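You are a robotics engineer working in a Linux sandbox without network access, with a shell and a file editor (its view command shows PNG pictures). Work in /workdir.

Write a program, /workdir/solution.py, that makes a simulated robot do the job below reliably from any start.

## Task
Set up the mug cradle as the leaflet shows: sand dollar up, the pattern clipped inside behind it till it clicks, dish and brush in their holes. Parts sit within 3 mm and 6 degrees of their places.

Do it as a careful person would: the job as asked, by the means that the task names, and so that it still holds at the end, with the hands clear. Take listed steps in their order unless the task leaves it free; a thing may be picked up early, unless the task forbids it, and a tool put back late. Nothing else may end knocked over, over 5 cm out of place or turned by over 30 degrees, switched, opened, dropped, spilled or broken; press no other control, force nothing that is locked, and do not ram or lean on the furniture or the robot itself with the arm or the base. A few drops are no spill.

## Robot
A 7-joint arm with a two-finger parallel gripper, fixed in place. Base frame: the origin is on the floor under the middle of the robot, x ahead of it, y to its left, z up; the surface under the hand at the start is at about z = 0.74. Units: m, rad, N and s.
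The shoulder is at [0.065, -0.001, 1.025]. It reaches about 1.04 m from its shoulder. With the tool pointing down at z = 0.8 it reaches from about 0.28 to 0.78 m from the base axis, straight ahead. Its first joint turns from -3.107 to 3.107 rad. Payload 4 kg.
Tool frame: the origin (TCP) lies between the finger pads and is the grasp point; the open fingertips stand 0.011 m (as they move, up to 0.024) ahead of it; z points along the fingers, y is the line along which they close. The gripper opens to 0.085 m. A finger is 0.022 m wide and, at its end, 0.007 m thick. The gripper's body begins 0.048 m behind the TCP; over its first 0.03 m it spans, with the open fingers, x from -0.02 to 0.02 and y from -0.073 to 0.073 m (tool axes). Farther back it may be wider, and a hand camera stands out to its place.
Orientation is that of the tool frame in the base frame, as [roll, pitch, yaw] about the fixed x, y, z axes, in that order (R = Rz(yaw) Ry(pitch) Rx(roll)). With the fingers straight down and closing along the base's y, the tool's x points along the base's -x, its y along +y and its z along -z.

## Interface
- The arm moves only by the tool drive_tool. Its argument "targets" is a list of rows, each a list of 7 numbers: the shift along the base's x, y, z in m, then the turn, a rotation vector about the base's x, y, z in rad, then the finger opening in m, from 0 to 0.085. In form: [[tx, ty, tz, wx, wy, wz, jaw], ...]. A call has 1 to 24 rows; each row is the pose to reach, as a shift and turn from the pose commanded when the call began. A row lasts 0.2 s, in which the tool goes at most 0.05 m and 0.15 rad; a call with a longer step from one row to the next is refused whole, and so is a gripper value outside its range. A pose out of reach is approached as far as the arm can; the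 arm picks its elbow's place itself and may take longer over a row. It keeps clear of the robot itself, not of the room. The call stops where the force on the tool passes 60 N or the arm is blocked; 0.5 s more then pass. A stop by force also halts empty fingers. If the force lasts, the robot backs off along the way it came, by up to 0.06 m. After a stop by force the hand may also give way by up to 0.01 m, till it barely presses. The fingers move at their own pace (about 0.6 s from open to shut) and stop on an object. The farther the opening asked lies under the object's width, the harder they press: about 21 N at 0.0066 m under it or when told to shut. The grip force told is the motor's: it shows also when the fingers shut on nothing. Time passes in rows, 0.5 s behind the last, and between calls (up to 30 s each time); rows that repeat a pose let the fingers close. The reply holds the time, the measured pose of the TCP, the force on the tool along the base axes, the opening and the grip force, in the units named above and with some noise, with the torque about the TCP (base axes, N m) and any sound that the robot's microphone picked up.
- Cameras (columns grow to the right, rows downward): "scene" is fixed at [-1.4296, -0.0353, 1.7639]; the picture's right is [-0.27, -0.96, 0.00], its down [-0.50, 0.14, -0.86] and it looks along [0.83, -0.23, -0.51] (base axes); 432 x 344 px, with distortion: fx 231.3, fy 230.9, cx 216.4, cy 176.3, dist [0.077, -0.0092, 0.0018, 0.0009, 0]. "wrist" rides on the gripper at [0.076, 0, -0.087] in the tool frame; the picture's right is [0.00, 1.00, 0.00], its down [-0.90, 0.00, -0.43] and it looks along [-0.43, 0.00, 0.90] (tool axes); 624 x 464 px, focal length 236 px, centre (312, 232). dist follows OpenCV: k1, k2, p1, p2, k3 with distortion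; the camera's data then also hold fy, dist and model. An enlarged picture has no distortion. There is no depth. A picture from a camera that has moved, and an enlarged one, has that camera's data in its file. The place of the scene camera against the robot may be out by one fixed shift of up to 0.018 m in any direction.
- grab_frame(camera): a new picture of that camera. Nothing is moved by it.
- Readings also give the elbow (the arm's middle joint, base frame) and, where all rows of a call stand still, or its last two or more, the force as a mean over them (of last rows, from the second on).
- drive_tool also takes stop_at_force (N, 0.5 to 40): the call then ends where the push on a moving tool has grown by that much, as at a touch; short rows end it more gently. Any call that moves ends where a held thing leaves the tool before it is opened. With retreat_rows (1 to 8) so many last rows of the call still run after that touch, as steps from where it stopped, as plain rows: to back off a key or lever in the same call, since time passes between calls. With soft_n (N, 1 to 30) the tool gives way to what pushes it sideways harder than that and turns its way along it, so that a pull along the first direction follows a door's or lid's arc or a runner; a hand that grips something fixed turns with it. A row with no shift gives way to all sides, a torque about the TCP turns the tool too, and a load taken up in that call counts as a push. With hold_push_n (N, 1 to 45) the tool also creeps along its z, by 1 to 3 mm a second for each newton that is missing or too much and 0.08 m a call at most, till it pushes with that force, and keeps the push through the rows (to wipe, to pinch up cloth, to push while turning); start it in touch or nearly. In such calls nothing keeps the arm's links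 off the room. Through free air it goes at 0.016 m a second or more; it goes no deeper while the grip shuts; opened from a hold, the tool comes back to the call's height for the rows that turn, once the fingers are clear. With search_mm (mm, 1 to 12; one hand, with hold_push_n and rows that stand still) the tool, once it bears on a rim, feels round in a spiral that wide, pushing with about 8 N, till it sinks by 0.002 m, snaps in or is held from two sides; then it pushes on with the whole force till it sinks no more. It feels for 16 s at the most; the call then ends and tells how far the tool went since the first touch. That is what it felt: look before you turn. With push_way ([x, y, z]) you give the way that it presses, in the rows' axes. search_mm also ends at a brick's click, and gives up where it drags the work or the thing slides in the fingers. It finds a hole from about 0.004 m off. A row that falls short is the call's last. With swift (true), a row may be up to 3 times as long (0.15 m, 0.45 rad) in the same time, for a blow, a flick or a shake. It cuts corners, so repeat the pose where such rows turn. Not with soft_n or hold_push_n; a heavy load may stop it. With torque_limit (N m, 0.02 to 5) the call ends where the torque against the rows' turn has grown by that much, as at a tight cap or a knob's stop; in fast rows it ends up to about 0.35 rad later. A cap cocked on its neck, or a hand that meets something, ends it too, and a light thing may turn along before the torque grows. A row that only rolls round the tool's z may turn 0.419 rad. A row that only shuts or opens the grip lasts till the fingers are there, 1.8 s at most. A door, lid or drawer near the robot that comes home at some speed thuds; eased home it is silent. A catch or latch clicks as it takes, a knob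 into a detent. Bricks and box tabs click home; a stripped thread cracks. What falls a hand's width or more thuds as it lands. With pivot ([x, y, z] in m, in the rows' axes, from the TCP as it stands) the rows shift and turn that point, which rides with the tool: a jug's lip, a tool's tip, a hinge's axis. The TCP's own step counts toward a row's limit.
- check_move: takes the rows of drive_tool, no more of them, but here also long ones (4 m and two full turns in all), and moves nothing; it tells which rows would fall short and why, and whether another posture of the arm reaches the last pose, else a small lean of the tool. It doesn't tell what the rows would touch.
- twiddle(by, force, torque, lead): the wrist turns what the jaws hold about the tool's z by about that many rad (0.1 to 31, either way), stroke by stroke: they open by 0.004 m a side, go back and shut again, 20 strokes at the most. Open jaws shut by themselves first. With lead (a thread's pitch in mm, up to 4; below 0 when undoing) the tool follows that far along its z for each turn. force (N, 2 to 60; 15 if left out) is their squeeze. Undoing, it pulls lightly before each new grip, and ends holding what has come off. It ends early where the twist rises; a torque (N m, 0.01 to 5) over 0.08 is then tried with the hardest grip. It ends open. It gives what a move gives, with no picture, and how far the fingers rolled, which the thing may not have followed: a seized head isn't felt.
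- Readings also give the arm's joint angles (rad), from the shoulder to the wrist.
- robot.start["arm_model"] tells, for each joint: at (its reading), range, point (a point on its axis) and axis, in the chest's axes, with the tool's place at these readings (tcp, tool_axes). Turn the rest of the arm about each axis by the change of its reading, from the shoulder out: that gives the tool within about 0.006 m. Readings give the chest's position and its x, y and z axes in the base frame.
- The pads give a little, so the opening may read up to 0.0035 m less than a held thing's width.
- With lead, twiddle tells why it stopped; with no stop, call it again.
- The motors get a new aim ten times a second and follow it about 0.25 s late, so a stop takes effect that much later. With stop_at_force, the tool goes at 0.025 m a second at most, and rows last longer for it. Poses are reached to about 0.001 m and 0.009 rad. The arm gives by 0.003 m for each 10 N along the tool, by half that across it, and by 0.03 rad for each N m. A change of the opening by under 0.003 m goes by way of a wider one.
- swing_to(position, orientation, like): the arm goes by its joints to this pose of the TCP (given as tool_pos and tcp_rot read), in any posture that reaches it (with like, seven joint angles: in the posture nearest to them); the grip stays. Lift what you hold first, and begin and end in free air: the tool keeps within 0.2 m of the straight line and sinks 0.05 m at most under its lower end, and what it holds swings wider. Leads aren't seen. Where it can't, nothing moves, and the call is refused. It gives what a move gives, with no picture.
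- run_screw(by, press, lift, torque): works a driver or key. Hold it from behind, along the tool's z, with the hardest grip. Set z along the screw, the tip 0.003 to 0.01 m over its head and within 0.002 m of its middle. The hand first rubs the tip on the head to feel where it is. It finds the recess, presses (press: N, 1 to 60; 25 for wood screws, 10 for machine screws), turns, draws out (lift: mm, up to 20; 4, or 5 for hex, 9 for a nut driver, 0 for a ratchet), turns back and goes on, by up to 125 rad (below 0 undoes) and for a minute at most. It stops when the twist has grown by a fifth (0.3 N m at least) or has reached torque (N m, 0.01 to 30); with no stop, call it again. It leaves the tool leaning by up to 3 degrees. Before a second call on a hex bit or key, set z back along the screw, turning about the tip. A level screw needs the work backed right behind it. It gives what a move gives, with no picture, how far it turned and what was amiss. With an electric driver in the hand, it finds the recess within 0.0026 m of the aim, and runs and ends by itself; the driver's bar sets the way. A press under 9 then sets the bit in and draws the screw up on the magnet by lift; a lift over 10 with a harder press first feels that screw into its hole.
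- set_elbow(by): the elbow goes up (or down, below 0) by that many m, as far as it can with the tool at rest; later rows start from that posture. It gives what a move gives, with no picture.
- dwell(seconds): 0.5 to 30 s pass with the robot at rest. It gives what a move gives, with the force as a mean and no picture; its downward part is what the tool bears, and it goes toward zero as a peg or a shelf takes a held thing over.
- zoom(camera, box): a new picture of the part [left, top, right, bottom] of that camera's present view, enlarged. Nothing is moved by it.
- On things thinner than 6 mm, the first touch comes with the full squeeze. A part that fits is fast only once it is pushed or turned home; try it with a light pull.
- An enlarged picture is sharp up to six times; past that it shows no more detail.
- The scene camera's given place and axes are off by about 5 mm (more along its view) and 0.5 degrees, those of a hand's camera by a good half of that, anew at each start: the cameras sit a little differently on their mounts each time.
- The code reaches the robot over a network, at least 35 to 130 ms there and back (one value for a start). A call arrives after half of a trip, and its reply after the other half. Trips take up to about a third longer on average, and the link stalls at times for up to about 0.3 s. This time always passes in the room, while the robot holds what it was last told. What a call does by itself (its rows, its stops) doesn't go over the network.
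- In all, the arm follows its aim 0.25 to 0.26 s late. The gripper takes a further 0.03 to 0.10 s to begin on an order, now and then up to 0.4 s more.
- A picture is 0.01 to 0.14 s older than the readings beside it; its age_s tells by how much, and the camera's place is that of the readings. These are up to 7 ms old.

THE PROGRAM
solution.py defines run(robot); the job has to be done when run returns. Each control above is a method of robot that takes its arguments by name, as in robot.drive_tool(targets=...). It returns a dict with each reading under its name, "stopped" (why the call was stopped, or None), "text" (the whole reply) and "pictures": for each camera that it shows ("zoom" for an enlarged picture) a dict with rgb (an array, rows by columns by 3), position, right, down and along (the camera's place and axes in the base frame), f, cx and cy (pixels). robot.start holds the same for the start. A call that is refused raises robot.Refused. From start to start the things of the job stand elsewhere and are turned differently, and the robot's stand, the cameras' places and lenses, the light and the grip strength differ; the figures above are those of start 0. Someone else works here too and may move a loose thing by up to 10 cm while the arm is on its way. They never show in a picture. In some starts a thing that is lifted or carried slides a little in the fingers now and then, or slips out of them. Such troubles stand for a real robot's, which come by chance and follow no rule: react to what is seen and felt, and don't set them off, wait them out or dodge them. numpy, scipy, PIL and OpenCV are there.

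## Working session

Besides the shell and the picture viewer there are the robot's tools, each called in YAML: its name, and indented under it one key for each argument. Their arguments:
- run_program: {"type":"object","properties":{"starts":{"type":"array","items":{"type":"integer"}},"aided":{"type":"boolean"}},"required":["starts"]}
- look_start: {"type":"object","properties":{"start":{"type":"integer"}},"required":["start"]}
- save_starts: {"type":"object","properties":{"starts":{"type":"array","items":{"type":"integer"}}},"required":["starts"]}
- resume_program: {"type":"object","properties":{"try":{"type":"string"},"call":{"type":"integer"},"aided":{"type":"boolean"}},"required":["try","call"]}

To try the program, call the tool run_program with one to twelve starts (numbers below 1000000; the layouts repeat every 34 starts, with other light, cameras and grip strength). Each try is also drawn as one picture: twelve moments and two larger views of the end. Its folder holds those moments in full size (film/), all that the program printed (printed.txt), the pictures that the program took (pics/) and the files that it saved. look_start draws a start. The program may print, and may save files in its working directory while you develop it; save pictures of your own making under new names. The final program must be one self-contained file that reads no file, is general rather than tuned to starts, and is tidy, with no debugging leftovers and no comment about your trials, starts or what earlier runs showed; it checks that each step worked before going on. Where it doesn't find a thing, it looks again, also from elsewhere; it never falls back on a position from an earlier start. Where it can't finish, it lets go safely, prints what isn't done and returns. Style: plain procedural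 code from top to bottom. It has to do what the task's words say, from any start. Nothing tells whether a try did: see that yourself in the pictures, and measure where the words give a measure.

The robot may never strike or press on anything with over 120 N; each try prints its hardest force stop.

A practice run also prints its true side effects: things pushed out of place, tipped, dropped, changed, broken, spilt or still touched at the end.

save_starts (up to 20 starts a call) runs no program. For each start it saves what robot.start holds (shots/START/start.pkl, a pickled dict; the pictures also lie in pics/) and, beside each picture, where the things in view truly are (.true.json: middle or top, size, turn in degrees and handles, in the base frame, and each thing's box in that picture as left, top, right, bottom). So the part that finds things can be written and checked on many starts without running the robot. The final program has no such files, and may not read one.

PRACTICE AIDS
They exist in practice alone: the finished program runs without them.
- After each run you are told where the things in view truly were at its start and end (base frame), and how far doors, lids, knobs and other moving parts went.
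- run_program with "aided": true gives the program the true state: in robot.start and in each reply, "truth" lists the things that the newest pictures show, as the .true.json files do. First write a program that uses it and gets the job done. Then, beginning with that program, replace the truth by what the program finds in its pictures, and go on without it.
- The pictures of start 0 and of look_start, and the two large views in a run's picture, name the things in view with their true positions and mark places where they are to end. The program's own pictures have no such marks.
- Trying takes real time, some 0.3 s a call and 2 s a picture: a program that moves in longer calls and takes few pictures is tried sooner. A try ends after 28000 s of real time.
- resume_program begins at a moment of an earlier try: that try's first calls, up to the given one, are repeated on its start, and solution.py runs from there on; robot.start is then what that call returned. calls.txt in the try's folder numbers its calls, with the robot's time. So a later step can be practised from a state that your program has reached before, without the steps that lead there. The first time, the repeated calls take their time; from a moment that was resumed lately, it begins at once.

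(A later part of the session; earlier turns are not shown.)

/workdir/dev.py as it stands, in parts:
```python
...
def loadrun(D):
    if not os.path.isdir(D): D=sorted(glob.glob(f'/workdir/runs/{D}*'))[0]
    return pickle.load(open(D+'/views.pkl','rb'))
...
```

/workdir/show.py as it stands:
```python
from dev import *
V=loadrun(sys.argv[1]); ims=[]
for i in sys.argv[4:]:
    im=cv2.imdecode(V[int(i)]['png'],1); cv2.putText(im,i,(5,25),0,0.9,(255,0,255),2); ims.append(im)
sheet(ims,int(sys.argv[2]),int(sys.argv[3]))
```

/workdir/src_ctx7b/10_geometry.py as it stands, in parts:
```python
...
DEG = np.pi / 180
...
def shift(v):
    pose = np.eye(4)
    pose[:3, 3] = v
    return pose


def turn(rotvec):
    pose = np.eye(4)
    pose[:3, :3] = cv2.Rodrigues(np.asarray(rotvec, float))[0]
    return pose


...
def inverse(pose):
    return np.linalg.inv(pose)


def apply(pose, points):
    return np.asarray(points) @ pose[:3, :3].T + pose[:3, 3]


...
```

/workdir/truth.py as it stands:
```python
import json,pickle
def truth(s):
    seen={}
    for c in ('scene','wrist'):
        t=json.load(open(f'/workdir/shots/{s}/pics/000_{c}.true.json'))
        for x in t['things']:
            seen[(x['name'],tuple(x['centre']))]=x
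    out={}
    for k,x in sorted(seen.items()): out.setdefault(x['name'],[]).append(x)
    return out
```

run_program:
  starts: [177,178,179,180,181,182,183,184,185,190,197,198]
  aided: true

```text
start 177: the program ran to its end; ended at 520 s after 262 calls; force stops 0; side effects: none; picture: runs/054_start177/film.png
truly, at the start (base frame, m): cradle base middle [0.434, 0.195, 0.75], turned -92.0 degrees; notched saddle middle [0.504, 0.589, 0.779], turned -99.0 degrees; red peg middle [0.424, 0.465, 0.787], turned -99.0 degrees; notched saddle middle [0.495, 0.53, 0.779], turned -99.0 degrees; red peg middle [0.543, 0.447, 0.787], turned -99.0 degrees; frosted glass mug middle [0.543, -0.08, 0.805], turned -77.0 degrees; paint dish middle [0.434, -0.116, 0.77], turned -97.0 degrees; chubby blue brush middle [0.428, -0.206, 0.821], turned -97.0 degrees; pattern clip middle [0.603, -0.228, 0.798], turned 97.0 degrees; mug board middle [0.524, -0.127, 0.789], turned -97.0 degrees; leaflet middle [0.8, 0.16, 0.873], turned -94.0 degrees
truly, at the end (base frame, m): cradle base middle [0.434, 0.195, 0.75], turned -92.0 degrees; notched saddle middle [0.422, 0.195, 0.784], turned 88.0 degrees; red peg middle [0.426, 0.287, 0.791], turned -148.0 degrees; notched saddle middle [0.424, 0.247, 0.783], turned 88.0 degrees; red peg middle [0.513, 0.21, 0.791], turned -150.0 degrees; frosted glass mug middle [0.444, 0.232, 0.837], turned 178.0 degrees; paint dish middle [0.381, 0.11, 0.762], turned 171.0 degrees; chubby blue brush middle [0.49, 0.096, 0.825], turned -54.0 degrees; pattern clip middle [0.423, 0.213, 0.889], turned 178.0 degrees; cradle parts board middle [0.493, 0.52, 0.749], turned -99.0 degrees
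The cradle is set up.

start 178: the program ran to its end; ended at 601 s after 318 calls; force stops 0; side effects: none; picture: runs/054_start178/film.png
truly, at the start (base frame, m): cradle base middle [0.411, 0.453, 0.75], turned 132.0 degrees; notched saddle middle [0.113, 0.733, 0.779], turned -51.0 degrees; red peg middle [0.151, 0.59, 0.787], turned -51.0 degrees; notched saddle middle [0.151, 0.686, 0.779], turned -51.0 degrees; red peg middle [0.244, 0.666, 0.787], turned -51.0 degrees; frosted glass mug middle [0.6, 0.293, 0.805], turned -22.0 degrees; paint dish middle [0.567, 0.183, 0.77], turned -42.0 degrees; chubby blue brush middle [0.637, 0.126, 0.821], turned -42.0 degrees; pattern clip middle [0.755, 0.279, 0.816], turned -42.0 degrees; mug board middle [0.627, 0.25, 0.789], turned -42.0 degrees
truly, at the end (base frame, m): cradle base middle [0.411, 0.453, 0.75], turned 132.0 degrees; notched saddle middle [0.42, 0.461, 0.784], turned 132.0 degrees; red peg middle [0.365, 0.388, 0.791], turned -119.0 degrees; notched saddle middle [0.455, 0.423, 0.783], turned 132.0 degrees; red peg middle [0.482, 0.393, 0.791], turned -96.0 degrees; frosted glass mug middle [0.43, 0.42, 0.837], turned 42.0 degrees; chubby blue brush middle [0.3, 0.485, 0.825], turned 50.0 degrees; pattern clip middle [0.432, 0.447, 0.889], turned 42.0 degrees; mug board middle [0.627, 0.25, 0.789], turned -42.0 degrees
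truly, parts that move: brown carton back bottom flap turns from 90 (shut) to 0 (open) degrees: 0 at the start, 0 to 0 on the way, 0 at the end
Trouble: the foot peg slipped out of the fingers.
The cradle is set up.

start 179: the program ran to its end; ended at 533 s after 286 calls; force stops 0; side effects: none; picture: runs/054_start179/film.png
truly, at the start (base frame, m): cradle base middle [0.468, 0.07, 0.75], turned -90.0 degrees; notched saddle middle [0.44, 0.471, 0.779], turned -78.0 degrees; red peg middle [0.408, 0.327, 0.787], turned -78.0 degrees; notched saddle middle [0.452, 0.412, 0.779], turned -78.0 degrees; red peg middle [0.526, 0.351, 0.787], turned -78.0 degrees; frosted glass mug middle [0.527, -0.176, 0.805], turned 174.0 degrees; paint dish middle [0.391, -0.219, 0.77], turned -86.0 degrees; chubby blue brush middle [0.402, -0.308, 0.821], turned -86.0 degrees; pattern clip middle [0.593, -0.28, 0.816], turned -86.0 degrees; mug board middle [0.481, -0.213, 0.789], turned -86.0 degrees
truly, at the end (base frame, m): cradle base middle [0.468, 0.07, 0.75], turned -90.0 degrees; notched saddle middle [0.456, 0.07, 0.783], turned 90.0 degrees; red peg middle [0.456, 0.162, 0.791], turned -89.0 degrees; notched saddle middle [0.456, 0.122, 0.783], turned -90.0 degrees; red peg middle [0.545, 0.088, 0.791], turned -89.0 degrees; frosted glass mug middle [0.476, 0.106, 0.837], turned -180.0 degrees; paint dish middle [0.418, -0.018, 0.762], turned 164.0 degrees; chubby blue brush middle [0.528, -0.029, 0.825], turned -76.0 degrees; pattern clip middle [0.456, 0.087, 0.889], turned -180.0 degrees; cradle parts board middle [0.454, 0.403, 0.749], turned -79.0 degrees
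The cradle is set up.

start 180: the program ran to its end; ended at 521 s after 275 calls; force stops 0; side effects: none; picture: runs/054_start180/film.png
truly, at the start (base frame, m): cradle base middle [0.317, 0.416, 0.75], turned -45.0 degrees; notched saddle middle [0.014, 0.696, 0.779], turned -50.0 degrees; red peg middle [0.054, 0.554, 0.787], turned -50.0 degrees; notched saddle middle [0.052, 0.65, 0.779], turned -50.0 degrees; red peg middle [0.147, 0.631, 0.787], turned -50.0 degrees; frosted glass mug middle [0.511, 0.264, 0.805], turned -27.0 degrees; paint dish middle [0.468, 0.158, 0.77], turned -47.0 degrees; chubby blue brush middle [0.533, 0.096, 0.821], turned -47.0 degrees; pattern clip middle [0.676, 0.243, 0.798], turned -46.0 degrees; mug board middle [0.535, 0.22, 0.789], turned -47.0 degrees; leaflet middle [0.542, 0.612, 0.873], turned -46.0 degrees
truly, at the end (base frame, m): cradle base middle [0.317, 0.416, 0.75], turned -45.0 degrees; notched saddle middle [0.309, 0.407, 0.783], turned 135.0 degrees; red peg middle [0.359, 0.483, 0.791], turned -115.0 degrees; notched saddle middle [0.272, 0.444, 0.783], turned -45.0 degrees; red peg middle [0.244, 0.472, 0.791], turned -74.0 degrees; frosted glass mug middle [0.297, 0.447, 0.837], turned -135.0 degrees; paint dish middle [0.344, 0.318, 0.762], turned -152.0 degrees; chubby blue brush middle [0.428, 0.388, 0.825], turned -32.0 degrees; pattern clip middle [0.296, 0.42, 0.889], turned -135.0 degrees; cradle parts board middle [0.059, 0.642, 0.749], turned -50.0 degrees
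The cradle is set up.

start 181: the program ran to its end; ended at 591 s after 309 calls; force stops 0; side effects: none; picture: runs/054_start181/film.png
truly, at the start (base frame, m): cradle base middle [0.252, 0.431, 0.75], turned 70.0 degrees; notched saddle middle [-0.026, 0.714, 0.779], turned -36.0 degrees; notched saddle middle [0.022, 0.679, 0.779], turned -36.0 degrees; red peg middle [0.118, 0.684, 0.787], turned -36.0 degrees; frosted glass mug middle [0.465, 0.278, 0.805], turned -26.0 degrees; paint dish middle [0.425, 0.171, 0.77], turned -46.0 degrees; chubby blue brush middle [0.491, 0.109, 0.821], turned -46.0 degrees; pattern clip middle [0.619, 0.254, 0.816], turned -46.0 degrees; leaflet middle [0.487, 0.632, 0.873], turned -43.0 degrees; mug board middle [0.49, 0.233, 0.789], turned -46.0 degrees; cradle parts board middle [0.031, 0.673, 0.749], turned -36.0 degrees
truly, at the end (base frame, m): cradle base middle [0.252, 0.431, 0.75], turned 70.0 degrees; notched saddle middle [0.263, 0.426, 0.783], turned 70.0 degrees; red peg middle [0.174, 0.441, 0.791], turned -46.0 degrees; notched saddle middle [0.245, 0.378, 0.783], turned -110.0 degrees; red peg middle [0.231, 0.341, 0.791], turned -86.0 degrees; frosted glass mug middle [0.232, 0.4, 0.837], turned -20.0 degrees; paint dish middle [0.329, 0.496, 0.762], turned -96.0 degrees; chubby blue brush middle [0.229, 0.543, 0.825], turned 23.0 degrees; pattern clip middle [0.257, 0.41, 0.889], turned -20.0 degrees; mug board middle [0.489, 0.233, 0.789], turned -46.0 degrees
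truly, parts that move: brown carton back bottom flap turns from 90 (shut) to 0 (open) degrees: 0 at the start, 0 to 0 on the way, 0 at the end
Trouble: the front saddle slipped out of the fingers.
The cradle is set up.

start 182: the program ran to its end; ended at 594 s after 305 calls; force stops 0; side effects: none; picture: runs/054_start182/film.png
truly, at the start (base frame, m): cradle base middle [0.332, 0.42, 0.75], turned -128.0 degrees; notched saddle middle [0.0, 0.652, 0.779], turned -33.0 degrees; red peg middle [0.081, 0.529, 0.787], turned -33.0 degrees; notched saddle middle [0.05, 0.62, 0.779], turned -33.0 degrees; red peg middle [0.146, 0.63, 0.787], turned -33.0 degrees; frosted glass mug middle [0.488, 0.233, 0.805], turned -27.0 degrees; paint dish middle [0.446, 0.127, 0.77], turned -47.0 degrees; chubby blue brush middle [0.511, 0.065, 0.821], turned -47.0 degrees; pattern clip middle [0.641, 0.206, 0.816], turned -47.0 degrees; cradle parts board middle [0.059, 0.615, 0.749], turned -33.0 degrees
truly, at the end (base frame, m): cradle base middle [0.332, 0.42, 0.75], turned -128.0 degrees; notched saddle middle [0.323, 0.427, 0.784], turned -128.0 degrees; red peg middle [0.405, 0.386, 0.791], turned -60.0 degrees; notched saddle middle [0.355, 0.469, 0.783], turned -128.0 degrees; frosted glass mug middle [0.361, 0.444, 0.837], turned 142.0 degrees; paint dish middle [0.239, 0.38, 0.762], turned 45.0 degrees; chubby blue brush middle [0.32, 0.305, 0.825], turned 4.0 degrees; pattern clip middle [0.334, 0.442, 0.889], turned 142.0 degrees; leaflet middle [0.539, 0.617, 0.873], turned -49.0 degrees; cradle parts board middle [0.058, 0.615, 0.749], turned -33.0 degrees
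The cradle is set up.

start 183: the program ran to its end; ended at 870 s after 444 calls; force stops 0; side effects: none; picture: runs/054_start183/film.png
truly, at the start (base frame, m): cradle base middle [0.26, 0.391, 0.75], turned 132.0 degrees; notched saddle middle [0.03, 0.711, 0.779], turned -49.0 degrees; red peg middle [0.073, 0.57, 0.787], turned -49.0 degrees; notched saddle middle [0.07, 0.666, 0.779], turned -49.0 degrees; red peg middle [0.164, 0.648, 0.787], turned -49.0 degrees; frosted glass mug middle [0.503, 0.253, 0.805], turned -23.0 degrees; paint dish middle [0.469, 0.144, 0.77], turned -43.0 degrees; chubby blue brush middle [0.539, 0.086, 0.821], turned -43.0 degrees; pattern clip middle [0.658, 0.238, 0.816], turned -43.0 degrees; cradle parts board middle [0.076, 0.658, 0.749], turned -49.0 degrees; leaflet middle [0.515, 0.633, 0.873], turned -41.0 degrees; mug board middle [0.53, 0.21, 0.789], turned -43.0 degrees
truly, at the end (base frame, m): cradle base middle [0.26, 0.391, 0.75], turned 132.0 degrees; notched saddle middle [0.269, 0.399, 0.783], turned 132.0 degrees; red peg middle [0.213, 0.326, 0.791], turned -109.0 degrees; notched saddle middle [0.303, 0.361, 0.783], turned -48.0 degrees; red peg middle [0.33, 0.331, 0.791], turned -58.0 degrees; frosted glass mug middle [0.277, 0.359, 0.837], turned 41.0 degrees; paint dish middle [0.238, 0.49, 0.762], turned 67.0 degrees; chubby blue brush middle [0.15, 0.425, 0.825], turned 89.0 degrees; pattern clip middle [0.279, 0.387, 0.889], turned 42.0 degrees; mug board middle [0.53, 0.209, 0.789], turned -43.0 degrees
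Trouble: the rear saddle slipped out of the fingers.
The cradle is set up.

start 184: the program ran to its end; ended at 540 s after 284 calls; force stops 0; side effects: none; picture: runs/054_start184/film.png
truly, at the start (base frame, m): cradle base middle [0.352, 0.38, 0.75], turned -45.0 degrees; notched saddle middle [0.048, 0.658, 0.779], turned -52.0 degrees; red peg middle [0.084, 0.515, 0.787], turned -52.0 degrees; notched saddle middle [0.085, 0.611, 0.779], turned -52.0 degrees; red peg middle [0.178, 0.588, 0.787], turned -52.0 degrees; frosted glass mug middle [0.516, 0.189, 0.805], turned -25.0 degrees; paint dish middle [0.477, 0.081, 0.77], turned -45.0 degrees; chubby blue brush middle [0.545, 0.021, 0.821], turned -45.0 degrees; pattern clip middle [0.67, 0.168, 0.816], turned -45.0 degrees; leaflet middle [0.529, 0.581, 0.873], turned -45.0 degrees; cradle parts board middle [0.091, 0.603, 0.749], turned -52.0 degrees
truly, at the end (base frame, m): cradle base middle [0.352, 0.38, 0.75], turned -45.0 degrees; notched saddle middle [0.344, 0.372, 0.783], turned -45.0 degrees; red peg middle [0.395, 0.448, 0.791], turned -124.0 degrees; notched saddle middle [0.307, 0.408, 0.783], turned -45.0 degrees; red peg middle [0.279, 0.437, 0.791], turned -78.0 degrees; frosted glass mug middle [0.332, 0.413, 0.837], turned -135.0 degrees; paint dish middle [0.379, 0.282, 0.762], turned -150.0 degrees; chubby blue brush middle [0.464, 0.353, 0.825], turned -30.0 degrees; pattern clip middle [0.331, 0.385, 0.889], turned -135.0 degrees; cradle parts board middle [0.091, 0.603, 0.749], turned -52.0 degrees
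The cradle is set up.

start 185: the program ran to its end; ended at 558 s after 296 calls; force stops 0; side effects: none; picture: runs/054_start185/film.png
truly, at the start (base frame, m): cradle base middle [0.352, 0.38, 0.75], turned -45.0 degrees; notched saddle middle [0.072, 0.62, 0.779], turned -49.0 degrees; red peg middle [0.116, 0.479, 0.787], turned -49.0 degrees; notched saddle middle [0.112, 0.575, 0.779], turned -49.0 degrees; red peg middle [0.206, 0.558, 0.787], turned -49.0 degrees; frosted glass mug middle [0.551, 0.221, 0.805], turned -35.0 degrees; paint dish middle [0.494, 0.122, 0.77], turned -55.0 degrees; chubby blue brush middle [0.55, 0.051, 0.821], turned -55.0 degrees; pattern clip middle [0.699, 0.173, 0.816], turned -55.0 degrees; mug board middle [0.568, 0.173, 0.789], turned -55.0 degrees
truly, at the end (base frame, m): cradle base middle [0.352, 0.38, 0.75], turned -45.0 degrees; notched saddle middle [0.344, 0.372, 0.783], turned -45.0 degrees; red peg middle [0.394, 0.448, 0.791], turned -94.0 degrees; notched saddle middle [0.307, 0.409, 0.783], turned -45.0 degrees; red peg middle [0.279, 0.437, 0.791], turned -74.0 degrees; frosted glass mug middle [0.333, 0.411, 0.837], turned -135.0 degrees; paint dish middle [0.38, 0.283, 0.762], turned -140.0 degrees; chubby blue brush middle [0.464, 0.353, 0.825], turned -38.0 degrees; pattern clip middle [0.333, 0.384, 0.889], turned -135.0 degrees; cradle parts board middle [0.118, 0.567, 0.749], turned -49.0 degrees
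The cradle is set up.

start 190: the program ran to its end; ended at 592 s after 293 calls; force stops 0; side effects: none; picture: runs/054_start190/film.png
truly, at the start (base frame, m): cradle base middle [0.419, 0.465, 0.75], turned 44.0 degrees; notched saddle middle [0.101, 0.767, 0.779], turned -55.0 degrees; red peg middle [0.129, 0.622, 0.787], turned -55.0 degrees; notched saddle middle [0.135, 0.718, 0.779], turned -55.0 degrees; red peg middle [0.227, 0.691, 0.787], turned -55.0 degrees; frosted glass mug middle [0.56, 0.304, 0.805], turned -25.0 degrees; paint dish middle [0.522, 0.197, 0.77], turned -45.0 degrees; chubby blue brush middle [0.589, 0.136, 0.821], turned -45.0 degrees; pattern clip middle [0.714, 0.283, 0.816], turned -45.0 degrees; mug board middle [0.585, 0.26, 0.789], turned -45.0 degrees
truly, at the end (base frame, m): cradle base middle [0.419, 0.464, 0.75], turned 44.0 degrees; notched saddle middle [0.429, 0.457, 0.784], turned -136.0 degrees; red peg middle [0.354, 0.509, 0.791], turned -72.0 degrees; notched saddle middle [0.39, 0.42, 0.784], turned -136.0 degrees; red peg middle [0.361, 0.393, 0.791], turned 51.0 degrees; frosted glass mug middle [0.387, 0.445, 0.837], turned -46.0 degrees; paint dish middle [0.518, 0.489, 0.762], turned -101.0 degrees; chubby blue brush middle [0.448, 0.576, 0.825], turned -22.0 degrees; pattern clip middle [0.414, 0.444, 0.89], turned -46.0 degrees; mug board middle [0.585, 0.26, 0.789], turned -45.0 degrees
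Trouble: the foot peg slipped out of the fingers.
The cradle is set up.

start 197: the program ran to its end; ended at 586 s after 309 calls; force stops 0; side effects: none; picture: runs/054_start197/film.png
truly, at the start (base frame, m): cradle base middle [0.414, 0.417, 0.75], turned 55.0 degrees; notched saddle middle [0.121, 0.682, 0.779], turned -62.0 degrees; red peg middle [0.132, 0.535, 0.787], turned -62.0 degrees; notched saddle middle [0.15, 0.629, 0.779], turned -62.0 degrees; red peg middle [0.238, 0.591, 0.787], turned -62.0 degrees; frosted glass mug middle [0.575, 0.246, 0.805], turned -30.0 degrees; paint dish middle [0.528, 0.142, 0.77], turned -50.0 degrees; chubby blue brush middle [0.59, 0.077, 0.821], turned -50.0 degrees; pattern clip middle [0.727, 0.212, 0.816], turned -50.0 degrees; mug board middle [0.597, 0.2, 0.789], turned -50.0 degrees
truly, at the end (base frame, m): cradle base middle [0.414, 0.417, 0.75], turned 55.0 degrees; notched saddle middle [0.424, 0.41, 0.783], turned -125.0 degrees; red peg middle [0.371, 0.335, 0.791], turned -114.0 degrees; notched saddle middle [0.395, 0.368, 0.783], turned -125.0 degrees; red peg middle [0.341, 0.448, 0.791], turned -87.0 degrees; frosted glass mug middle [0.387, 0.393, 0.837], turned -35.0 degrees; paint dish middle [0.505, 0.46, 0.762], turned -95.0 degrees; chubby blue brush middle [0.422, 0.531, 0.825], turned 6.0 degrees; pattern clip middle [0.415, 0.397, 0.889], turned -35.0 degrees; mug board middle [0.597, 0.2, 0.789], turned -50.0 degrees
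The cradle is set up.

start 198: the program ran to its end; ended at 536 s after 270 calls; force stops 0; side effects: none; picture: runs/054_start198/film.png
truly, at the start (base frame, m): cradle base middle [0.447, 0.361, 0.75], turned 48.0 degrees; notched saddle middle [0.111, 0.66, 0.779], turned -36.0 degrees; red peg middle [0.186, 0.533, 0.787], turned -36.0 degrees; notched saddle middle [0.16, 0.625, 0.779], turned -36.0 degrees; red peg middle [0.256, 0.63, 0.787], turned -36.0 degrees; frosted glass mug middle [0.624, 0.233, 0.805], turned -137.0 degrees; paint dish middle [0.564, 0.099, 0.77], turned -43.0 degrees; pattern clip middle [0.753, 0.193, 0.816], turned -43.0 degrees; mug board middle [0.626, 0.165, 0.789], turned -43.0 degrees; leaflet middle [0.603, 0.581, 0.873], turned -48.0 degrees; cradle parts board middle [0.168, 0.619, 0.749], turned -36.0 degrees
truly, at the end (base frame, m): cradle base middle [0.447, 0.361, 0.75], turned 48.0 degrees; notched saddle middle [0.456, 0.352, 0.783], turned -132.0 degrees; red peg middle [0.394, 0.284, 0.791], turned -69.0 degrees; notched saddle middle [0.421, 0.314, 0.783], turned -132.0 degrees; red peg middle [0.377, 0.399, 0.791], turned -88.0 degrees; frosted glass mug middle [0.416, 0.338, 0.837], turned -42.0 degrees; paint dish middle [0.542, 0.393, 0.762], turned -95.0 degrees; chubby blue brush middle [0.467, 0.474, 0.825], turned 5.0 degrees; pattern clip middle [0.444, 0.339, 0.889], turned -42.0 degrees; mug board middle [0.625, 0.165, 0.789], turned -43.0 degrees
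The cradle is set up.
```

```bash
cd /workdir; python3 sm.py 054 | cut -c1-230; cp -r src src_ctx8a; for s in 178; do grep "inspect" runs/054_start$s/dbg.txt | tail -7; done
```

```text
054_start177 rs2 fs3 fp2 hp2 m c p d2 b2 Fmax 4@140
      st1 pt0 st0 pt0 mug(-37.3,8.7)t83 dt0 bt0 clip(-17.6,-11.6)t83
054_start178 rs2 fs2 fp <c89 v27 foot peg slipped out of th> fp2 hp2 m c p cm d2 b2 Fmax 4@173
      st0 pt0 st0 pt1 mug(-37.2,8.0)t83 dt0 bt0 clip(-18.5,-11.6)t83
054_start179 rs2 fs4 fp4 hp2 m m c p d2 b2 Fmax 4@167
      st0 pt0 st0 pt0 mug(-36.0,8.0)t83 dt0 bt0 clip(-17.0,-12.0)t83
054_start180 rs2 fs2 fp2 hp2 m c p d9 b2 Fmax 4@129
      st0 pt0 st0 pt0 mug(-36.1,7.8)t83 dt0 bt0 clip(-17.7,-12.0)t83
054_start181 rs2 fs <c51 v18 front saddle slipped out o> fs2 fp3 hp2 m c <c190 v54 REFUSED swing_to it found > p cm d2 b2 Fmax 4@151
      st0 pt0 st0 pt0 mug(-36.0,8.2)t83 dt0 bt0 clip(-18.0,-11.9)t83
054_start182 rs2 fs2 fp2 hp2 m c p cm cm d2 b3 Fmax 4@214
      st0 pt0 st0 pt0 mug(-36.8,8.1)t83 dt0 bt0 clip(-18.6,-12.0)t83
054_start183 rs <c25 v12 rear saddle slipped out of> rs^ <c53 v20 REFUSED swing_to it found > rs2 fs2 fs2 fs2 fs2 fp2 hp2 m c p cm s s d2 b2 Fmax 4@278
      st0 pt0 st0 pt0 mug(-35.2,8.8)t83 dt0 bt0 clip(-15.7,-11.4)t83
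054_start184 rs3 fs2 fp2 hp2 m m c p d2 b2 Fmax 5@164
      st0 pt0 st0 pt0 mug(-37.5,9.2)t83 dt0 bt0 clip(-18.4,-11.3)t83
054_start185 rs3 fs2 fp2 hp2 m c p cm d2 b5 Fmax 4@214
      st0 pt0 st0 pt0 mug(-35.4,8.5)t83 dt0 bt0 clip(-16.3,-10.6)t83
054_start190 rs2 fs2 fp <c84 v26 foot peg slipped out of th> fp3 hp2 m c p d2 b2 Fmax 4@84
      st4 pt0 st1 pt180 mug(-36.2,8.6)t82 dt0 bt0 clip(-17.5,-10.9)t82
054_start197 rs2 fs5 fp2 hp2 m c p cm s d2 b2 Fmax 4@150
      st0 pt0 st0 pt0 mug(-35.1,8.4)t83 dt0 bt0 clip(-15.8,-12.3)t83
054_start198 rs2 fs2 fp2 hp2 m c p d2 b2 Fmax 4@147
      st0 pt0 st0 pt0 mug(-37.8,7.6)t83 dt0 bt0 clip(-18.4,-12.5)t83
[c317 v94] inspect rear saddle [ 0.2  0.  -0.3] [ 0.2  0.6 -0.2] 1
[c317 v94] inspect front saddle [-0.1 -0.3 -0.6] [0.1 1.  0.2] 0.9062
[c317 v94] inspect foot peg [ 0.1 -0.1 -0.1] [-0.1  0.   0. ] 0.9915
[c317 v94] inspect handle peg [ 0.3 -0.2  0.8] [-0.   0.5 -0. ] 0.79
[c317 v94] inspect clipped mug [-0.3  0.1 -1.2] [ 0.2 -0.  -0.5] 0.9522
[c317 v94] inspect dish [ 0.3  0.1 -1.1] [-0.3 -0.   0. ] 1
[c317 v94] inspect brush [ 0.8  0.5 -0.2] [-0.   0.2 -0. ] 0.8422
```

```bash
cd /workdir && cat src/20_models.py; grep -n "" runs/054_start190/dbg.txt | sed -n 45,85p | cut -c1-200
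```

```text
# ---------------------------------------------------------------- the kit

KINDS = {"rear saddle": "saddle", "front saddle": "saddle", "foot peg": "peg", "handle peg": "peg",
         "mug": "mug", "clip": "clip", "dish": "dish", "brush": "brush",
         "clipped mug": "clipped mug", "clip stand": "stand"}
PARTS = list(KINDS)[:8]
MUGS = ("mug", "clipped mug")
RODS = ("peg", "brush")

# The cradle's frame lies in the middle of the base's top face; the mug's mouth faces +x.
BASE_HALF = np.array([134.6, 104.6]) * MM
BASE_THICK = 20 * MM
BOARD_THICK = 18 * MM
STAND_HEIGHT = 98.3 * MM
WOOD = np.array([213, 165, 112])
HOLE_DEPTH = 10 * MM
SLOT_HALF = np.array([6.7, 60.6]) * MM
HOLES = {name: np.array([x, y, 0]) * MM for name, x, y in (
    ("rear saddle", -52, -12), ("front saddle", -0.1, -12), ("foot peg", -92, -12),
    ("handle peg", -17.6, 77.5), ("dish", 87.8, -49.9), ("brush", 97.8, 60))}
BORES = {"peg": 8.6 * MM, "dish": 25.7 * MM, "brush": 6.8 * MM}

# The mug's frame lies in its foot, with x to the handle and y to the sand dollar.
RIM_RADIUS = 54.4 * MM
MUG_HEIGHT = 94.3 * MM
TAPER = 5 * DEG
HANDLE = np.array([[x, 0, z] for x, z in ((57, 80), (65, 83), (75, 84), (84, 78), (90, 67), (89.5, 55),
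                                          (85, 44), (77, 35), (67, 29), (55, 25))]) * MM
# Half outlines of the sand dollar and the pattern card: the way round the wall, and the depth under the rim.
EMBLEM = np.array([(0, 58), (7, 55.3), (14, 50), (20, 42.5), (21.2, 38), (20.5, 29), (17.5, 22), (14, 16.5)]) * MM
CARD = np.array([(0, 61.5), (26.5, 61.5), (29.4, 3.6), (9, 3.6)]) * MM

# The clip's frame lies under its block, with y to the card's hollow side; this is its place on the mug.
CLIP_SEAT = shift([0, RIM_RADIUS, MUG_HEIGHT]) @ turn(Z * np.pi)
# It goes on a little high and tipped, so that its card guides the rim in between its legs.
CLIP_ENTRY = shift(-Y * 2.2 * MM) @ turn(X * 3 * DEG)
SEATS = {name: shift(middle - Z * HOLE_DEPTH) for name, middle in HOLES.items()}
SEATS["mug"] = SEATS["clipped mug"] = frame(np.array([-83.4, -12, 72.3]) * MM, [np.cos(7 * DEG), 0, np.sin(7 * DEG)], Y)

# Each shape is a list of convex pieces, with z up as the part stands on its board.
HORN = np.array([[x, y, z] for x in (-5.9, 5.9)
                 for y, z in ((0, 0), (59.7, 0), (59.7, 66.5), (52.1, 66.5), (0, 14.3))]) * MM
BLOCK = np.vstack([(np.array([6, 5.4, 7]) + 2 * unit(box((0, 1), (0, 1), (0, 1))[1:])) * corner + Z * 9
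                   for corner in box((-1, 1), (-1, 1), (-1, 1))]) * MM
LOOP = np.vstack([HANDLE + Y * 5 * MM, HANDLE - Y * 5 * MM])
SHAPES = {
    "saddle": [HORN, HORN * [1, -1, 1]],
    "peg": [lathe([(6.3, 0), (7.9, 1.6), (7.9, 81), (6.3, 82.6)])],
    "mug": [lathe([(30, 0), (44, 9), (49.5, 22), (56, 94.3)]), LOOP],
    "clip": [BLOCK, box((-7.5, 7.5), (-5.5, -3.3), (1, -9.3)) * MM],
    "dish": [lathe([(25, 0), (25, 24)])],
    "brush": [lathe([(6, 0), (6, 85), (5.5, 102)]), lathe([(4, 124), (4.7, 133), (3.6, 142), (0.6, 150)])],
    "stand": [box((-12, 12), (-2, 2), (0, -80)) * MM],
}
SHAPES["clipped mug"] = SHAPES["mug"] + [apply(CLIP_SEAT, BLOCK)]
# These pieces take up room but are not of the part's colour.
TRIMS = {"clip": [np.vstack([box((-28, 28), (11, 16), (-4, -62)), box((-8, 8), (3,), (-4, -62))]) * MM],
         "brush": [lathe([(5.4, 102), (4.4, 124)])]}
WIDTHS = {"saddle": 0.012, "peg": 0.016, "mug": 0.006, "clip": 0.016, "clipped mug": 0.016, "dish": 0.05, "brush": 0.012}
OPENINGS = {"saddle": 0.036, "peg": 0.045, "mug": 0.025, "clip": 0.04, "clipped mug": 0.04, "dish": 0.072, "brush": 0.045}
# How many turns about its z leave a part looking the same.
SYMMETRY = {"saddle": 2, "peg": 18, "mug": 1, "clip": 1, "clipped mug": 1, "dish": 18, "brush": 18}
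# How a loose part may rest: the height of its frame over the table, and its tilt about x.
RESTS = {kind: [shift(Z * height * MM) @ turn(X * tilt * DEG) for height, tilt in rests] for kind, rests in {
    "saddle": [(6, 0), (18, 0)], "peg": [(6, 0), (18, 0)], "brush": [(6, 0), (18, 0)], "mug": [(18, 0), (0, 0)],
    "dish": [(18, 0), (10, 0), (0, 0)], "clip": [(97.9, -6.3), (79.8, -1), (61.4, 2)],
    "clipped mug": [(18, 0), (0, 0)]}.items()}
# How a part is set down to be gripped anew, and where the base has room for that.
STOPOVERS = {kind: shift(Z * height * MM) @ turn(X * 90 * DEG) @ shift(-Z * middle * MM)
             for kind, height, middle in (("saddle", 59.7, 33), ("peg", 7.9, 41), ("brush", 6, 75), ("dish", 25, 12))}
FREE_PLACES = np.array([(52, 25, 0), (-95, 62, 0), (45, -62, 0)]) * MM
# A peg, or the brush's handle, turned end for end.
REVERSED = {kind: shift(Z * length * MM) @ turn(X * np.pi) for kind, length in (("peg", 82.6), ("brush", 102))}


def body(kind):
    return SHAPES[kind] + TRIMS.get(kind, [])


def middle_of(kind):
    points = np.vstack(SHAPES[kind])
    return (points.min(0) + points.max(0)) / 2


def depth_outside(pieces, points):
    """How far points lie outside a shape; below zero inside it."""
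    planes = [ConvexHull(piece).equations for piece in pieces]
    return np.min([(points @ p[:, :3].T + p[:, 3]).max(1) for p in planes], 0)


def lattice(pieces, spacing, margin):
    """Evenly spaced points through the box round a shape."""
    low, high = np.vstack(pieces).min(0) - margin, np.vstack(pieces).max(0) + margin
    return box(*[np.linspace(a, b, int((b - a) / spacing) + 2) for a, b in zip(low, high)])


@cache
def surface_points(kind):
    """Points spread over a part, and closely along a saddle's notch, to keep the arm clear of it."""
    points = lattice(body(kind), 9 * MM, 0)
    notch = [np.linspace(horn[k + 4], horn[k + 3], 20) for horn in SHAPES["saddle"] for k in (0, 5)]
    return np.vstack([points[abs(depth_outside(body(kind), points) + 2 * MM) < 2.5 * MM]] + notch * (kind == "saddle")
                     + [piece[::3] if len(piece) > 30 else piece for piece in body(kind)])


def wall_edges(half, radius):
    """Points round a figure on a wall with that radius at the rim, directions out of it, and the wall's normals."""
    length = np.r_[0, np.cumsum(np.linalg.norm(np.diff(half, axis=0), axis=1))]
    half = np.column_stack([np.interp(np.arange(0.7 * MM, length[-1], 1.5 * MM), length, column) for column in half.T])
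    way, depth = np.vstack([half[::-1] * [-1, 1], half]).T
    radius = radius - depth * TAPER
    facing = heading(np.pi / 2 - way / radius)
    points = facing * radius[:, None] + Z * (MUG_HEIGHT - depth[:, None])
    return points, unit(np.cross(facing, np.gradient(points, axis=0))), facing


45:[c69 v22] travel 19 0.2 0.01531 [-0.01  0.24  0.    2.1  -0.91  1.09  1.56]
46:[c71 v23] travel 10 0 0.1248 [ 0.78  0.42  0.    1.47 -0.14  1.21  0.81]
47:[c73 v24] travel 17 0 0.132 [1.44 0.46 0.   1.34 0.45 1.44 1.86]
48:[c75 v25] track base True [ 0.4 -0.4 -0. ] [ 0. -0. -0.] 0.8282
49:[c75 v25] inspect rear saddle [-0.3 -0.2 -0.6] [-0.1  0.2  0.1] 0.9676
50:[c75 v25] inspect front saddle [ 0.1  0.3 -0.6] [-0.2  0.1  0.2] 0.9979
51:[c75 v25] PLAN foot peg False 0.6657 [ 0.   1.4 69.8] [180.  15.  90.] [ 1.44  1.08 -0.    0.61  0.26  1.37  1.83] [ 1.07  0.64 -0.01  1.51  0.29  1.09  1.11]
52:[c75 v25] travel 9 0 0.005614 [ 1.44  1.08 -0.    0.61  0.26  1.37  1.83]
53:[c76 v25]    ! ['out of reach, approached as far as the arm can: row 1']
54:[c78 v26] look at foot peg [-0.5 -0.2  0. ] [ 0. -0.  0.] 1
55:[c82 v26] gripped 0.016 [ 0.02 -0.08  0.  ]
56:[c83 v26] travel 15 0.2 0.002999 [ 1.07  0.64 -0.01  1.52  0.29  1.08  1.11]
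57:[c83 v26]    ! ['heard: thud', 'stopped in row 9: the held thing left the tool; the commanded pose is now the measured one']
58:[c84 v26] TROUBLE the foot peg slipped out of the fingers
59:[c85 v26] travel 6 0 0.007945 [1.57 0.59 0.   1.07 0.43 1.44 1.54]
60:[c87 v27] travel 14 0 0.004576 [ 1.03  0.73 -0.    0.9  -0.13  1.47  0.75]
61:[c89 v28] travel 14 0 0.01079 [ 0.59  0.25  0.    1.82 -0.74  0.91  0.15]
62:[c91 v29] detect foot peg [338.1 773.4 746.9] [-73.4   0.  124.6] 0.8
63:[c91 v29] travel 9 0 0.07722 [ 1.01  0.77 -0.    1.36 -0.7   0.69 -0.24]
64:[c93 v30] travel 12 0 0.05109 [ 1.2   0.96 -0.    0.91 -0.07  1.    0.36]
65:[c95 v31] travel 12 0 0.05092 [ 1.47  0.93 -0.    0.89  0.46  1.09  1.06]
66:[c97 v32] detect foot peg [338.2 772.7 746.6] [ 73.   -0.  -55.2] 0.8976
67:[c97 v32] PLAN foot peg False 4.376 [  0.  -19.   77.2] [-180.   45.  -90.] [ 1.41  1.04 -0.01  0.87  0.45  0.92 -1.02] [ 1.41  0.61 -0.01  1.91  1.07  0.94  0.81]
68:[c97 v32] travel 18 0 0.02795 [ 1.41  1.04 -0.01  0.87  0.45  0.92 -1.02]
69:[c98 v32]    ! ['out of reach, approached as far as the arm can: row 1']
70:[c100 v33] look at foot peg [-0.3  0.1  0.2] [-0.  0. -0.] 1
71:[c103 v34] look at foot peg [-0.2 -0.  -0.1] [-0. -0.  0.] 1
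72:[c105 v34] gripped 0.0155 [ 0.01  0.08 -0.38]
73:[c106 v34] travel 30 0.2 0.001652 [ 1.41  0.61 -0.01  1.91  1.08  0.94  0.8 ]
74:[c109 v35] track base False [-0.9  0.4  0. ] [ 0. -0. -0.] 0.9617
75:[c112 v35]    tap [-0.32  5.89 10.39] [ 0.2 -0.8  0.9]
76:[c115 v35]    tap [0.66 0.6  8.12] [-0.6 -0.7  0.3]
77:[c118 v35]    tap [ 0.04 -0.3  -0.14] [0.8 0.2 0.2]
78:[c120 v35] travel 10 0 0.01556 [1.44 0.46 0.   1.34 0.45 1.44 1.86]
79:[c122 v36] travel 14 0 0.114 [ 0.73  0.5   0.    1.35 -0.18  1.32  1.2 ]
80:[c124 v37] travel 11 0 0.1169 [-0.01  0.24  0.    2.1  -0.91  1.09  1.56]
81:[c126 v38] track base True [0.1 0.3 0. ] [ 0. -0.  0.] 0.8548
82:[c126 v38] inspect rear saddle [-0.4 -0.7 -0.2] [-0.2  0.2  0.1] 0.982
83:[c126 v38] inspect front saddle [-0.1 -0.2 -0.1] [-0.4  0.   0.2] 0.9916
84:[c126 v38] inspect foot peg [-0.6 -0.4  0.4] [-0.3 -0.1  0. ] 0.9692
85:[c126 v38] PLAN handle peg False 0.6547 [ 0.  0. 70.] [180.   0.  90.] [ 1.46  0.89 -0.    0.99  0.    1.27  1.16] [ 1.05  0.79 -0.    1.18  0.    1.17  1.29]
```

```bash
cd /workdir && grep "inspect.*saddle\|PLAN" runs/054_start190/dbg.txt | tail -16 | cut -c1-110; echo; grep -v travel runs/054_start183/dbg.txt | sed -n 18,90p | cut -c1-150
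```

```text
[c126 v38] PLAN handle peg False 0.6547 [ 0.  0. 70.] [180.   0.  90.] [ 1.46  0.89 -0.    0.99  0.    1.27  1
[c149 v43] inspect rear saddle [ 0.  -0.1  0.1] [ 0.1 -0.2  0.2] 0.9963
[c149 v43] inspect front saddle [0.1 0.4 0.2] [ 0.1 -0.1  0.3] 0.9958
[c155 v46] PLAN mug False 6.991 [44.6 32.5 99.6] [168.3 -64.5 -49.4] [ 0.01  0.8   0.    1.75 -1.29  1.24  2.6
[c182 v55] inspect rear saddle [-0.2 -0.   0.4] [-0.1  0.2 -0. ] 0.8471
[c182 v55] inspect front saddle [-0.2  0.3  0.3] [-0.3 -0.1  0.3] 0.8841
[c188 v58] PLAN clip False 8.204 [  0.  -15.1  21.7] [-180.  -68.   90.] [ 0.17  0.74 -0.01  1.8  -2.16  0.63 
[c212 v65] PLAN push 2.534 [  0.  -29.5  24.9] [-180.  -72.   90.] [ 0.87  1.04  0.    0.39 -0.02  1.82 -0.11]
[c238 v71] inspect rear saddle [ 0.1  0.1 -0.1] [-0.3 -2.1 -0.3] 0.8736
[c238 v71] inspect front saddle [-0.   0.2 -0.4] [-0.4  2.9 -0.1] 0.9118
[c238 v71] PLAN dish False 0.7677 [ 0.   0.  33.2] [180.   0.  90.] [ 0.4   0.64 -0.    1.58  0.    0.92  1.17
[c263 v77] inspect rear saddle [ 0.4  0.3 -0.1] [-0.2 -0.5 -0.1] 0.8605
[c263 v77] inspect front saddle [-0.   0.2 -0.1] [-0.3  4.5 -0.3] 0.9296
[c269 v80] PLAN brush False 0.4747 [  0.   -1.4 104.3] [-180.  -15.   90.] [ 0.16  0.51  0.01  1.55 -0.23  0.9
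[c292 v85] inspect rear saddle [0.3 0.  0.2] [-0.1 -1.   0.6] 0.8941
[c292 v85] inspect front saddle [ 0.3 -0.   0. ] [-0.   3.8  0.6] 0.9014

[c40 v18] detect rear saddle [302.4 359.6 765.5] [ -65.8  -89.7 -156.4] 0.7176
[c40 v18] PLAN rear saddle True 10.54 [ 16.6 -56.8  33.2] [  90.   -0. -120.] [ 0.88  1.   -0.    1.   -0.02  1.66 -0.04] [ 0.52  0.52  0.    2.21  1.
[c40 v18]    ! ['out of reach, approached as far as the arm can: row 1']
[c43 v19] look at rear saddle [ 0.  -0.1 -0.7] [-0.2  0.  -0. ] 0.8625
[c46 v20] look at rear saddle [0.  0.4 0.2] [ 0. -0.  0.] 0.6977
[c48 v20] gripped 0.0668 [0.28 0.   1.59]
[c53 v20] REFUSED swing_to it found no way there; nothing moved
[c57 v21] track base True [ 0.3  0.1 -0. ] [-0.  0. -0.] 1
[c58 v22] in hand [-2.9  1.  -0.1] [0.1 0.  2.8] 1
[c60 v23] in hand [ 0.   0.1 -0.1] [ 0.  -0.  -0.1] 0.7887
[c62 v24] in hand [0. 0. 0.] [ 0.  0. -0.] 0.9016
[c65 v24]    set down [-0.95 -0.18 -0.51] [0.5 0.3 0. ]
[c76 v27] detect rear saddle [177.7 396.3 819.9] [-89.9   0.1 -60. ] 0.8783
[c76 v27] PLAN rear saddle False 4.324 [  0.  -26.1  43.9] [180.  45.  90.] [ 0.99  0.94 -0.    1.03 -0.34  1.88  2.69] [ 0.9   1.01 -0.    1.12 -0.12
[c78 v28] look at rear saddle [-0.3 -0.   0.3] [-0. -0. -0.] 0.9857
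[c81 v29] look at rear saddle [-0.5  0.   0.1] [0.  0.1 0. ] 0.9651
[c83 v29] gripped 0.0123 [ 0.03  0.21 -0.04]
[c86 v29]    ! ['out of reach, approached as far as the arm can: row 1']
[c88 v30] track base False [-0.2 -0.4  0. ] [ 0. -0.  0.] 0.9753
[c89 v31] in hand [ -0.3 -10.2  -0.8] [-2.7  0.5 -0.2] 0.8851
[c91 v32] in hand [-0.1  0.   0.6] [ 0.3  0.2 -0. ] 0.9882
[c93 v33] in hand [-0.  -0.  -0.2] [0.1 0.  0. ] 1
[c96 v33]    tap [ 0.43  4.05 11.65] [0. 0. 1.]
[c99 v33]    tap [0.83 0.26 0.52] [ 0.1 -0.5  0.9]
[c107 v36] track base True [ 0. -0. -0.] [-0. -0.  0.] 0.9829
[c107 v36] inspect rear saddle [ 0.1 -0.3  0.1] [-0.4  0.  -0.1] 0.983
[c107 v36] PLAN front saddle False 3.386 [  0.  -28.6  45.3] [180.  15.  90.] [ 1.67  1.08 -0.    0.67  0.23  1.24  2.13] [ 1.05  0.65  0.    1.6  -0.
[c110 v37] look at front saddle [0.1 0.5 0. ] [ 0.   0.  -0.1] 0.7101
[c113 v38] look at front saddle [-0.2 -0.4 -0. ] [-0. -0.  0.] 0.8095
[c115 v38] gripped 0.0119 [ 0.09 -0.19 -0.12]
[c119 v39] track base True [-0.1 -0.1 -0. ] [ 0. -0.  0.] 0.9693
[c122 v39]    tap [-1.18  5.18 17.82] [ 0.7 -0.5 -0.6]
[c125 v39]    tap [0.14 0.22 1.1 ] [0.2 0.5 0.5]
[c127 v39]    drawn [ 0.45 -8.95  4.96]
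[c128 v39]    drawn [ 0.21 -8.57  2.  ]
[c136 v42] track base True [ 0.2 -0.1 -0. ] [-0.  0.  0.] 0.8408
[c136 v42] inspect rear saddle [-0.1  0.9 -0.3] [ 1.   0.1 -0.2] 1
[c136 v42] inspect front saddle [-0.1  5.   4.9] [ 1.1 -0.2 -0. ] 0.4886
[c136 v42] PLAN front saddle False 1.8 [  0.  -27.2  44.8] [180.  30.  90.] [ 1.01  0.82  0.    1.32 -0.15  1.52 -0.23] [ 1.01  0.83  0.    1.33 -0.14
[c138 v43] look at front saddle [-0.1 -0.5 -0. ] [-0.  -0.   0.1] 0.7982
[c141 v44] look at front saddle [-0.1 -2.2 -0. ] [-0.  -0.   0.2] 0.5976
[c143 v44] gripped 0.0121 [-0.11 -0.42 -0.16]
[c146 v45] track base True [-0.2 -0.2  0. ] [ 0. -0. -0.] 0.9444
[c149 v45]    tap [ 0.81  5.16 13.62] [-0.4 -0.6  0. ]
[c152 v45]    tap [-0.47  0.05  1.6 ] [0.6 1.2 0.8]
[c154 v45]    drawn [ 0.42 -8.4   5.36]
[c155 v45]    drawn [ 0.24 -8.61  2.05]
[c163 v48] track base True [-0.1  0.8 -0. ] [-0.  -0.   0.1] 0.8463
[c163 v48] inspect rear saddle [ 0.  -0.5 -0.2] [-0.4  0.1 -0.2] 0.9954
[c163 v48] inspect front saddle [-0.1  4.8  5.4] [ 0.7 -0.4 -0.5] 0.4502
[c163 v48] PLAN front saddle False 1.742 [  0.  -27.2  44.8] [180.  30.  90.] [ 1.    0.82  0.    1.34 -0.15  1.51 -0.23] [ 1.01  0.83  0.    1.34 -0.
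[c165 v49] look at front saddle [-0.3 -1.3 -0. ] [-0.  -0.   0.3] 0.7748
[c168 v50] look at front saddle [-0.1 -0.8 -0. ] [-0.  -0.   0.1] 0.564
[c170 v50] gripped 0.0119 [ 0.04 -0.1  -0.19]
[c173 v51] track base True [ 0.1 -0.5 -0. ] [ 0. -0. -0.] 0.9762
[c176 v51]    tap [-0.03  4.14 14.19] [-0.2 -0.1  0.7]
[c179 v51]    tap [ 1.51 -0.03  0.56] [-0.2 -0.8  0.1]
[c187 v54] track base True [ 0.1  0.  -0. ] [-0. -0. -0.] 0.8908
[c187 v54] inspect rear saddle [-0.1  0.1 -0.4] [ 0.1  0.2 -0.1] 0.9977
[c187 v54] inspect front saddle [-0.1  5.3  4.8] [4.6 0.2 0.2] 0.9587
[c187 v54] PLAN front saddle False 1.876 [  0.  -27.2  44.8] [180.  30.  90.] [ 1.    0.87 -0.    1.25 -0.15  1.61 -0.23] [ 1.01  0.83  0.    1.33 -0.
[c189 v55] look at front saddle [-0.1 -0.6 -0.1] [ 0. -0.  0.] 0.9431
[c192 v56] look at front saddle [ 0.1 -0.2 -0. ] [ 0.  -0.   0.1] 0.6829
[c194 v56] gripped 0.0121 [ 0.1  -0.06 -0.02]
[c197 v57] track base True [-0.2 -0.3 -0. ] [ 0.  -0.  -0.1] 0.9603
[c200 v57]    tap [-1.36  5.52  9.95] [0.8 0.3 0.8]
[c203 v57]    tap [ 0.23  0.17 -0.21] [-1.1 -0.5  0.2]
[c211 v60] track base True [-0.1  0.4 -0. ] [-0. -0.  0.] 0.9447
[c211 v60] inspect rear saddle [ 0.  -0.3 -0.2] [-0.4  0.1 -0.1] 0.9977
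[c211 v60] inspect front saddle [-0.2 -0.4 -0.3] [ 0.2 -0.   0.1] 0.9979
[c211 v60] PLAN foot peg False 0.6534 [ 0.   1.4 69.8] [180.  15.  90.] [ 1.29  0.91  0.    0.97 -0.27  1.21 -1.72] [ 0.7   0.49  0.01  1.8  -0.33  0.
[c213 v61] look at foot peg [ 0.2 -0.5 -0. ] [-0. -0.  0.] 1
[c217 v61] gripped 0.016 [-0.12  0.1   0.32]
```

```bash
cd /workdir && cat dev.py | head -40; cat > t.py <<'EOF'
from dev import *
V=loadrun('runs/054_start183')
for i in (36,37,38,39,42,44,45,48,50,51,54,56,57,60):
    T=V[i]['truth']
    b=[x for x in T if x['name']=='cradle base']
    if b: b=b[0]; B=shift([*b['centre'][:2],0.76])@turn(Z*b['yaw']*DEG)
    print(i,V[i]['who'][-2:],[ (np.round(apply(inverse(B),x['centre'])*1e3,1).tolist(),x['tilt']) for x in T if x['name']=='notched saddle'], np.round(apply(inverse(B),V[i]['tool'][:3,3])*1e3,1))
EOF
python3 t.py; python3 show.py 054_start183 3 520 40 41 42 44
```

```text
import glob,pickle,types,time,sys,os
import numpy as np
np.set_printoptions(precision=2,suppress=True,linewidth=200)
for f in sorted(glob.glob('/workdir/src/[0-9]*.py')): exec(compile(open(f).read(),f,'exec'))
from truth import truth
def start(s):
    d=pickle.load(open(f'/workdir/shots/{s}/start.pkl','rb')); begin(types.SimpleNamespace(start=d)); return d
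def sheet(ims,cols,w=None,f='/workdir/pics/a.png'):
    ims=[np.clip(i,0,255).astype('u1') for i in ims]
    ims=[np.dstack([i]*3) if i.ndim==2 else i for i in ims]
    if w: ims=[cv2.resize(i,(w,int(i.shape[0]*w/i.shape[1])),interpolation=cv2.INTER_AREA) for i in ims]
    h=max(i.shape[0] for i in ims); w=max(i.shape[1] for i in ims)
    W=np.zeros((h*-(-len(ims)//cols),w*cols,3),'u1')
    for k,i in enumerate(ims): W[h*(k//cols):h*(k//cols)+i.shape[0],w*(k%cols):w*(k%cols)+i.shape[1]]=i
    cv2.imwrite(f,W[...,::-1])
def pp(T): return f"{np.round(T[:3,3]*1000,1)} {np.round(Rotation.from_matrix(T[:3,:3]).as_euler('xyz',degrees=True),1)}"
NAMES={'saddle':'notched saddle','peg':'red peg','dish':'paint dish','brush':'chubby blue brush','clip':'pattern clip','mug':'frosted glass mug'}
def tpose(kind,x):
    T=shift([*x['centre'][:2],x['foot_top_z'][0]])@turn(Z*x['yaw']*DEG)
    if kind=='clip': T=T@shift([0,-0.002,0.063])
    if kind=='mug': T=T@shift([0.0205,0,0])@turn(Z*np.pi)
    return T
def loadrun(D):
    if not os.path.isdir(D): D=sorted(glob.glob(f'/workdir/runs/{D}*'))[0]
    return pickle.load(open(D+'/views.pkl','rb'))
def getview(V,i,setstate=True):
    r=V[i]
    if setstate: state.update(pickle.loads(r['state']))
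    v=make_view({**r['pic'],'rgb':cv2.imdecode(r['png'],1)},r['tool'],r['opening']); v['truth']=r['truth']; v['id']=i; return v
def draw(v,kind,pose,col=(0,255,0),im=None):
    im=v['rgb'].copy() if im is None else im
    for p in outline(v,SHAPES[kind],pose)[1]: cv2.circle(im,(int(p[0]*8),int(p[1]*8)),4,col,-1,shift=3)
    return im
def calrun(s):
    V=loadrun(f'016_start{s}'); vs=[getview(V,i) for i in range(14)]
    B,a=fit_base([vs[i] for i in (1,4,5,7,8)],state['base'],(14,10,7,4,2,1.5),True); state['base']=B
    wood=apply(B,box(np.linspace(-0.12,0.12,20),np.linspace(-0.09,0.09,20),(0,)))
    state['gain']=(np.array([213,165,112])/np.median(sample(vs[1]['rgb'],project(vs[1],wood)[None])[0],0)).astype(np.float32)
    return vs
def dbg(*a): print('   ',' '.join(pp(x) if isinstance(x,np.ndarray) and x.shape==(4,4) else (f'{x:.3g}' if isinstance(x,(float,np.floating)) else str(x)) for x in a))
36 ['inspect', 'look_round'] [([391.0, -43.9, 19.0], 0), ([-51.8, -11.2, 23.0], 0)] [-175.2  111.1  279. ]
37 ['take', 'look_at_part'] [([391.0, -43.9, 19.0], 0), ([-51.8, -11.2, 23.0], 0)] [391.3 -69.8 105.8]
38 ['close_in', 'look_at_part'] [([391.0, -43.9, 19.0], 0), ([-51.8, -11.2, 23.0], 0)] [391.8 -71.7  32.6]
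39 ['deliver', 'carry'] [([-0.8, -11.4, 91.0], 4), ([-51.8, -11.2, 23.0], 0)] [ -0.7  18.2 106.2]
42 ['inspect', 'look_round'] [([0.9, -3.5, 29.0], 5), ([-51.8, -11.2, 23.0], 0)] [-175.5  110.8  278.2]
44 ['close_in', 'look_at_part'] [([0.9, -3.5, 29.0], 5), ([-51.8, -11.2, 23.0], 0)] [ 1.1 20.5 39.7]
45 ['deliver', 'carry'] [([-0.1, -12.0, 95.0], 4), ([-52.5, -12.0, 23.0], 0)] [  0.4  14.3 105.6]
48 ['inspect', 'look_round'] [([-0.5, -3.6, 29.0], 5), ([-52.5, -12.0, 23.0], 0)] [-175.6  109.7  277.3]
50 ['close_in', 'look_at_part'] [([-0.5, -3.6, 29.0], 5), ([-52.5, -12.0, 23.0], 0)] [-1.4 21.3 40.6]
51 ['deliver', 'carry'] [([-0.1, -12.0, 94.0], 5), ([-52.5, -12.0, 23.0], 0)] [  0.2  13.3 105.4]
54 ['inspect', 'look_round'] [([-0.2, -9.2, 29.0], 5), ([-52.5, -12.0, 23.0], 0)] [-176.4  110.7  277.1]
56 ['close_in', 'look_at_part'] [([-0.2, -9.2, 29.0], 5), ([-52.5, -12.0, 23.0], 0)] [ 0.4 16.2 41.4]
57 ['deliver', 'carry'] [([0.7, -14.1, 95.0], 1), ([-52.5, -12.0, 23.0], 0)] [  0.8  13.3 106.7]
60 ['inspect', 'look_round'] [([-0.7, -12.8, 23.0], 0), ([-52.5, -12.0, 23.0], 0)] [-175.9  110.   278.6]
```

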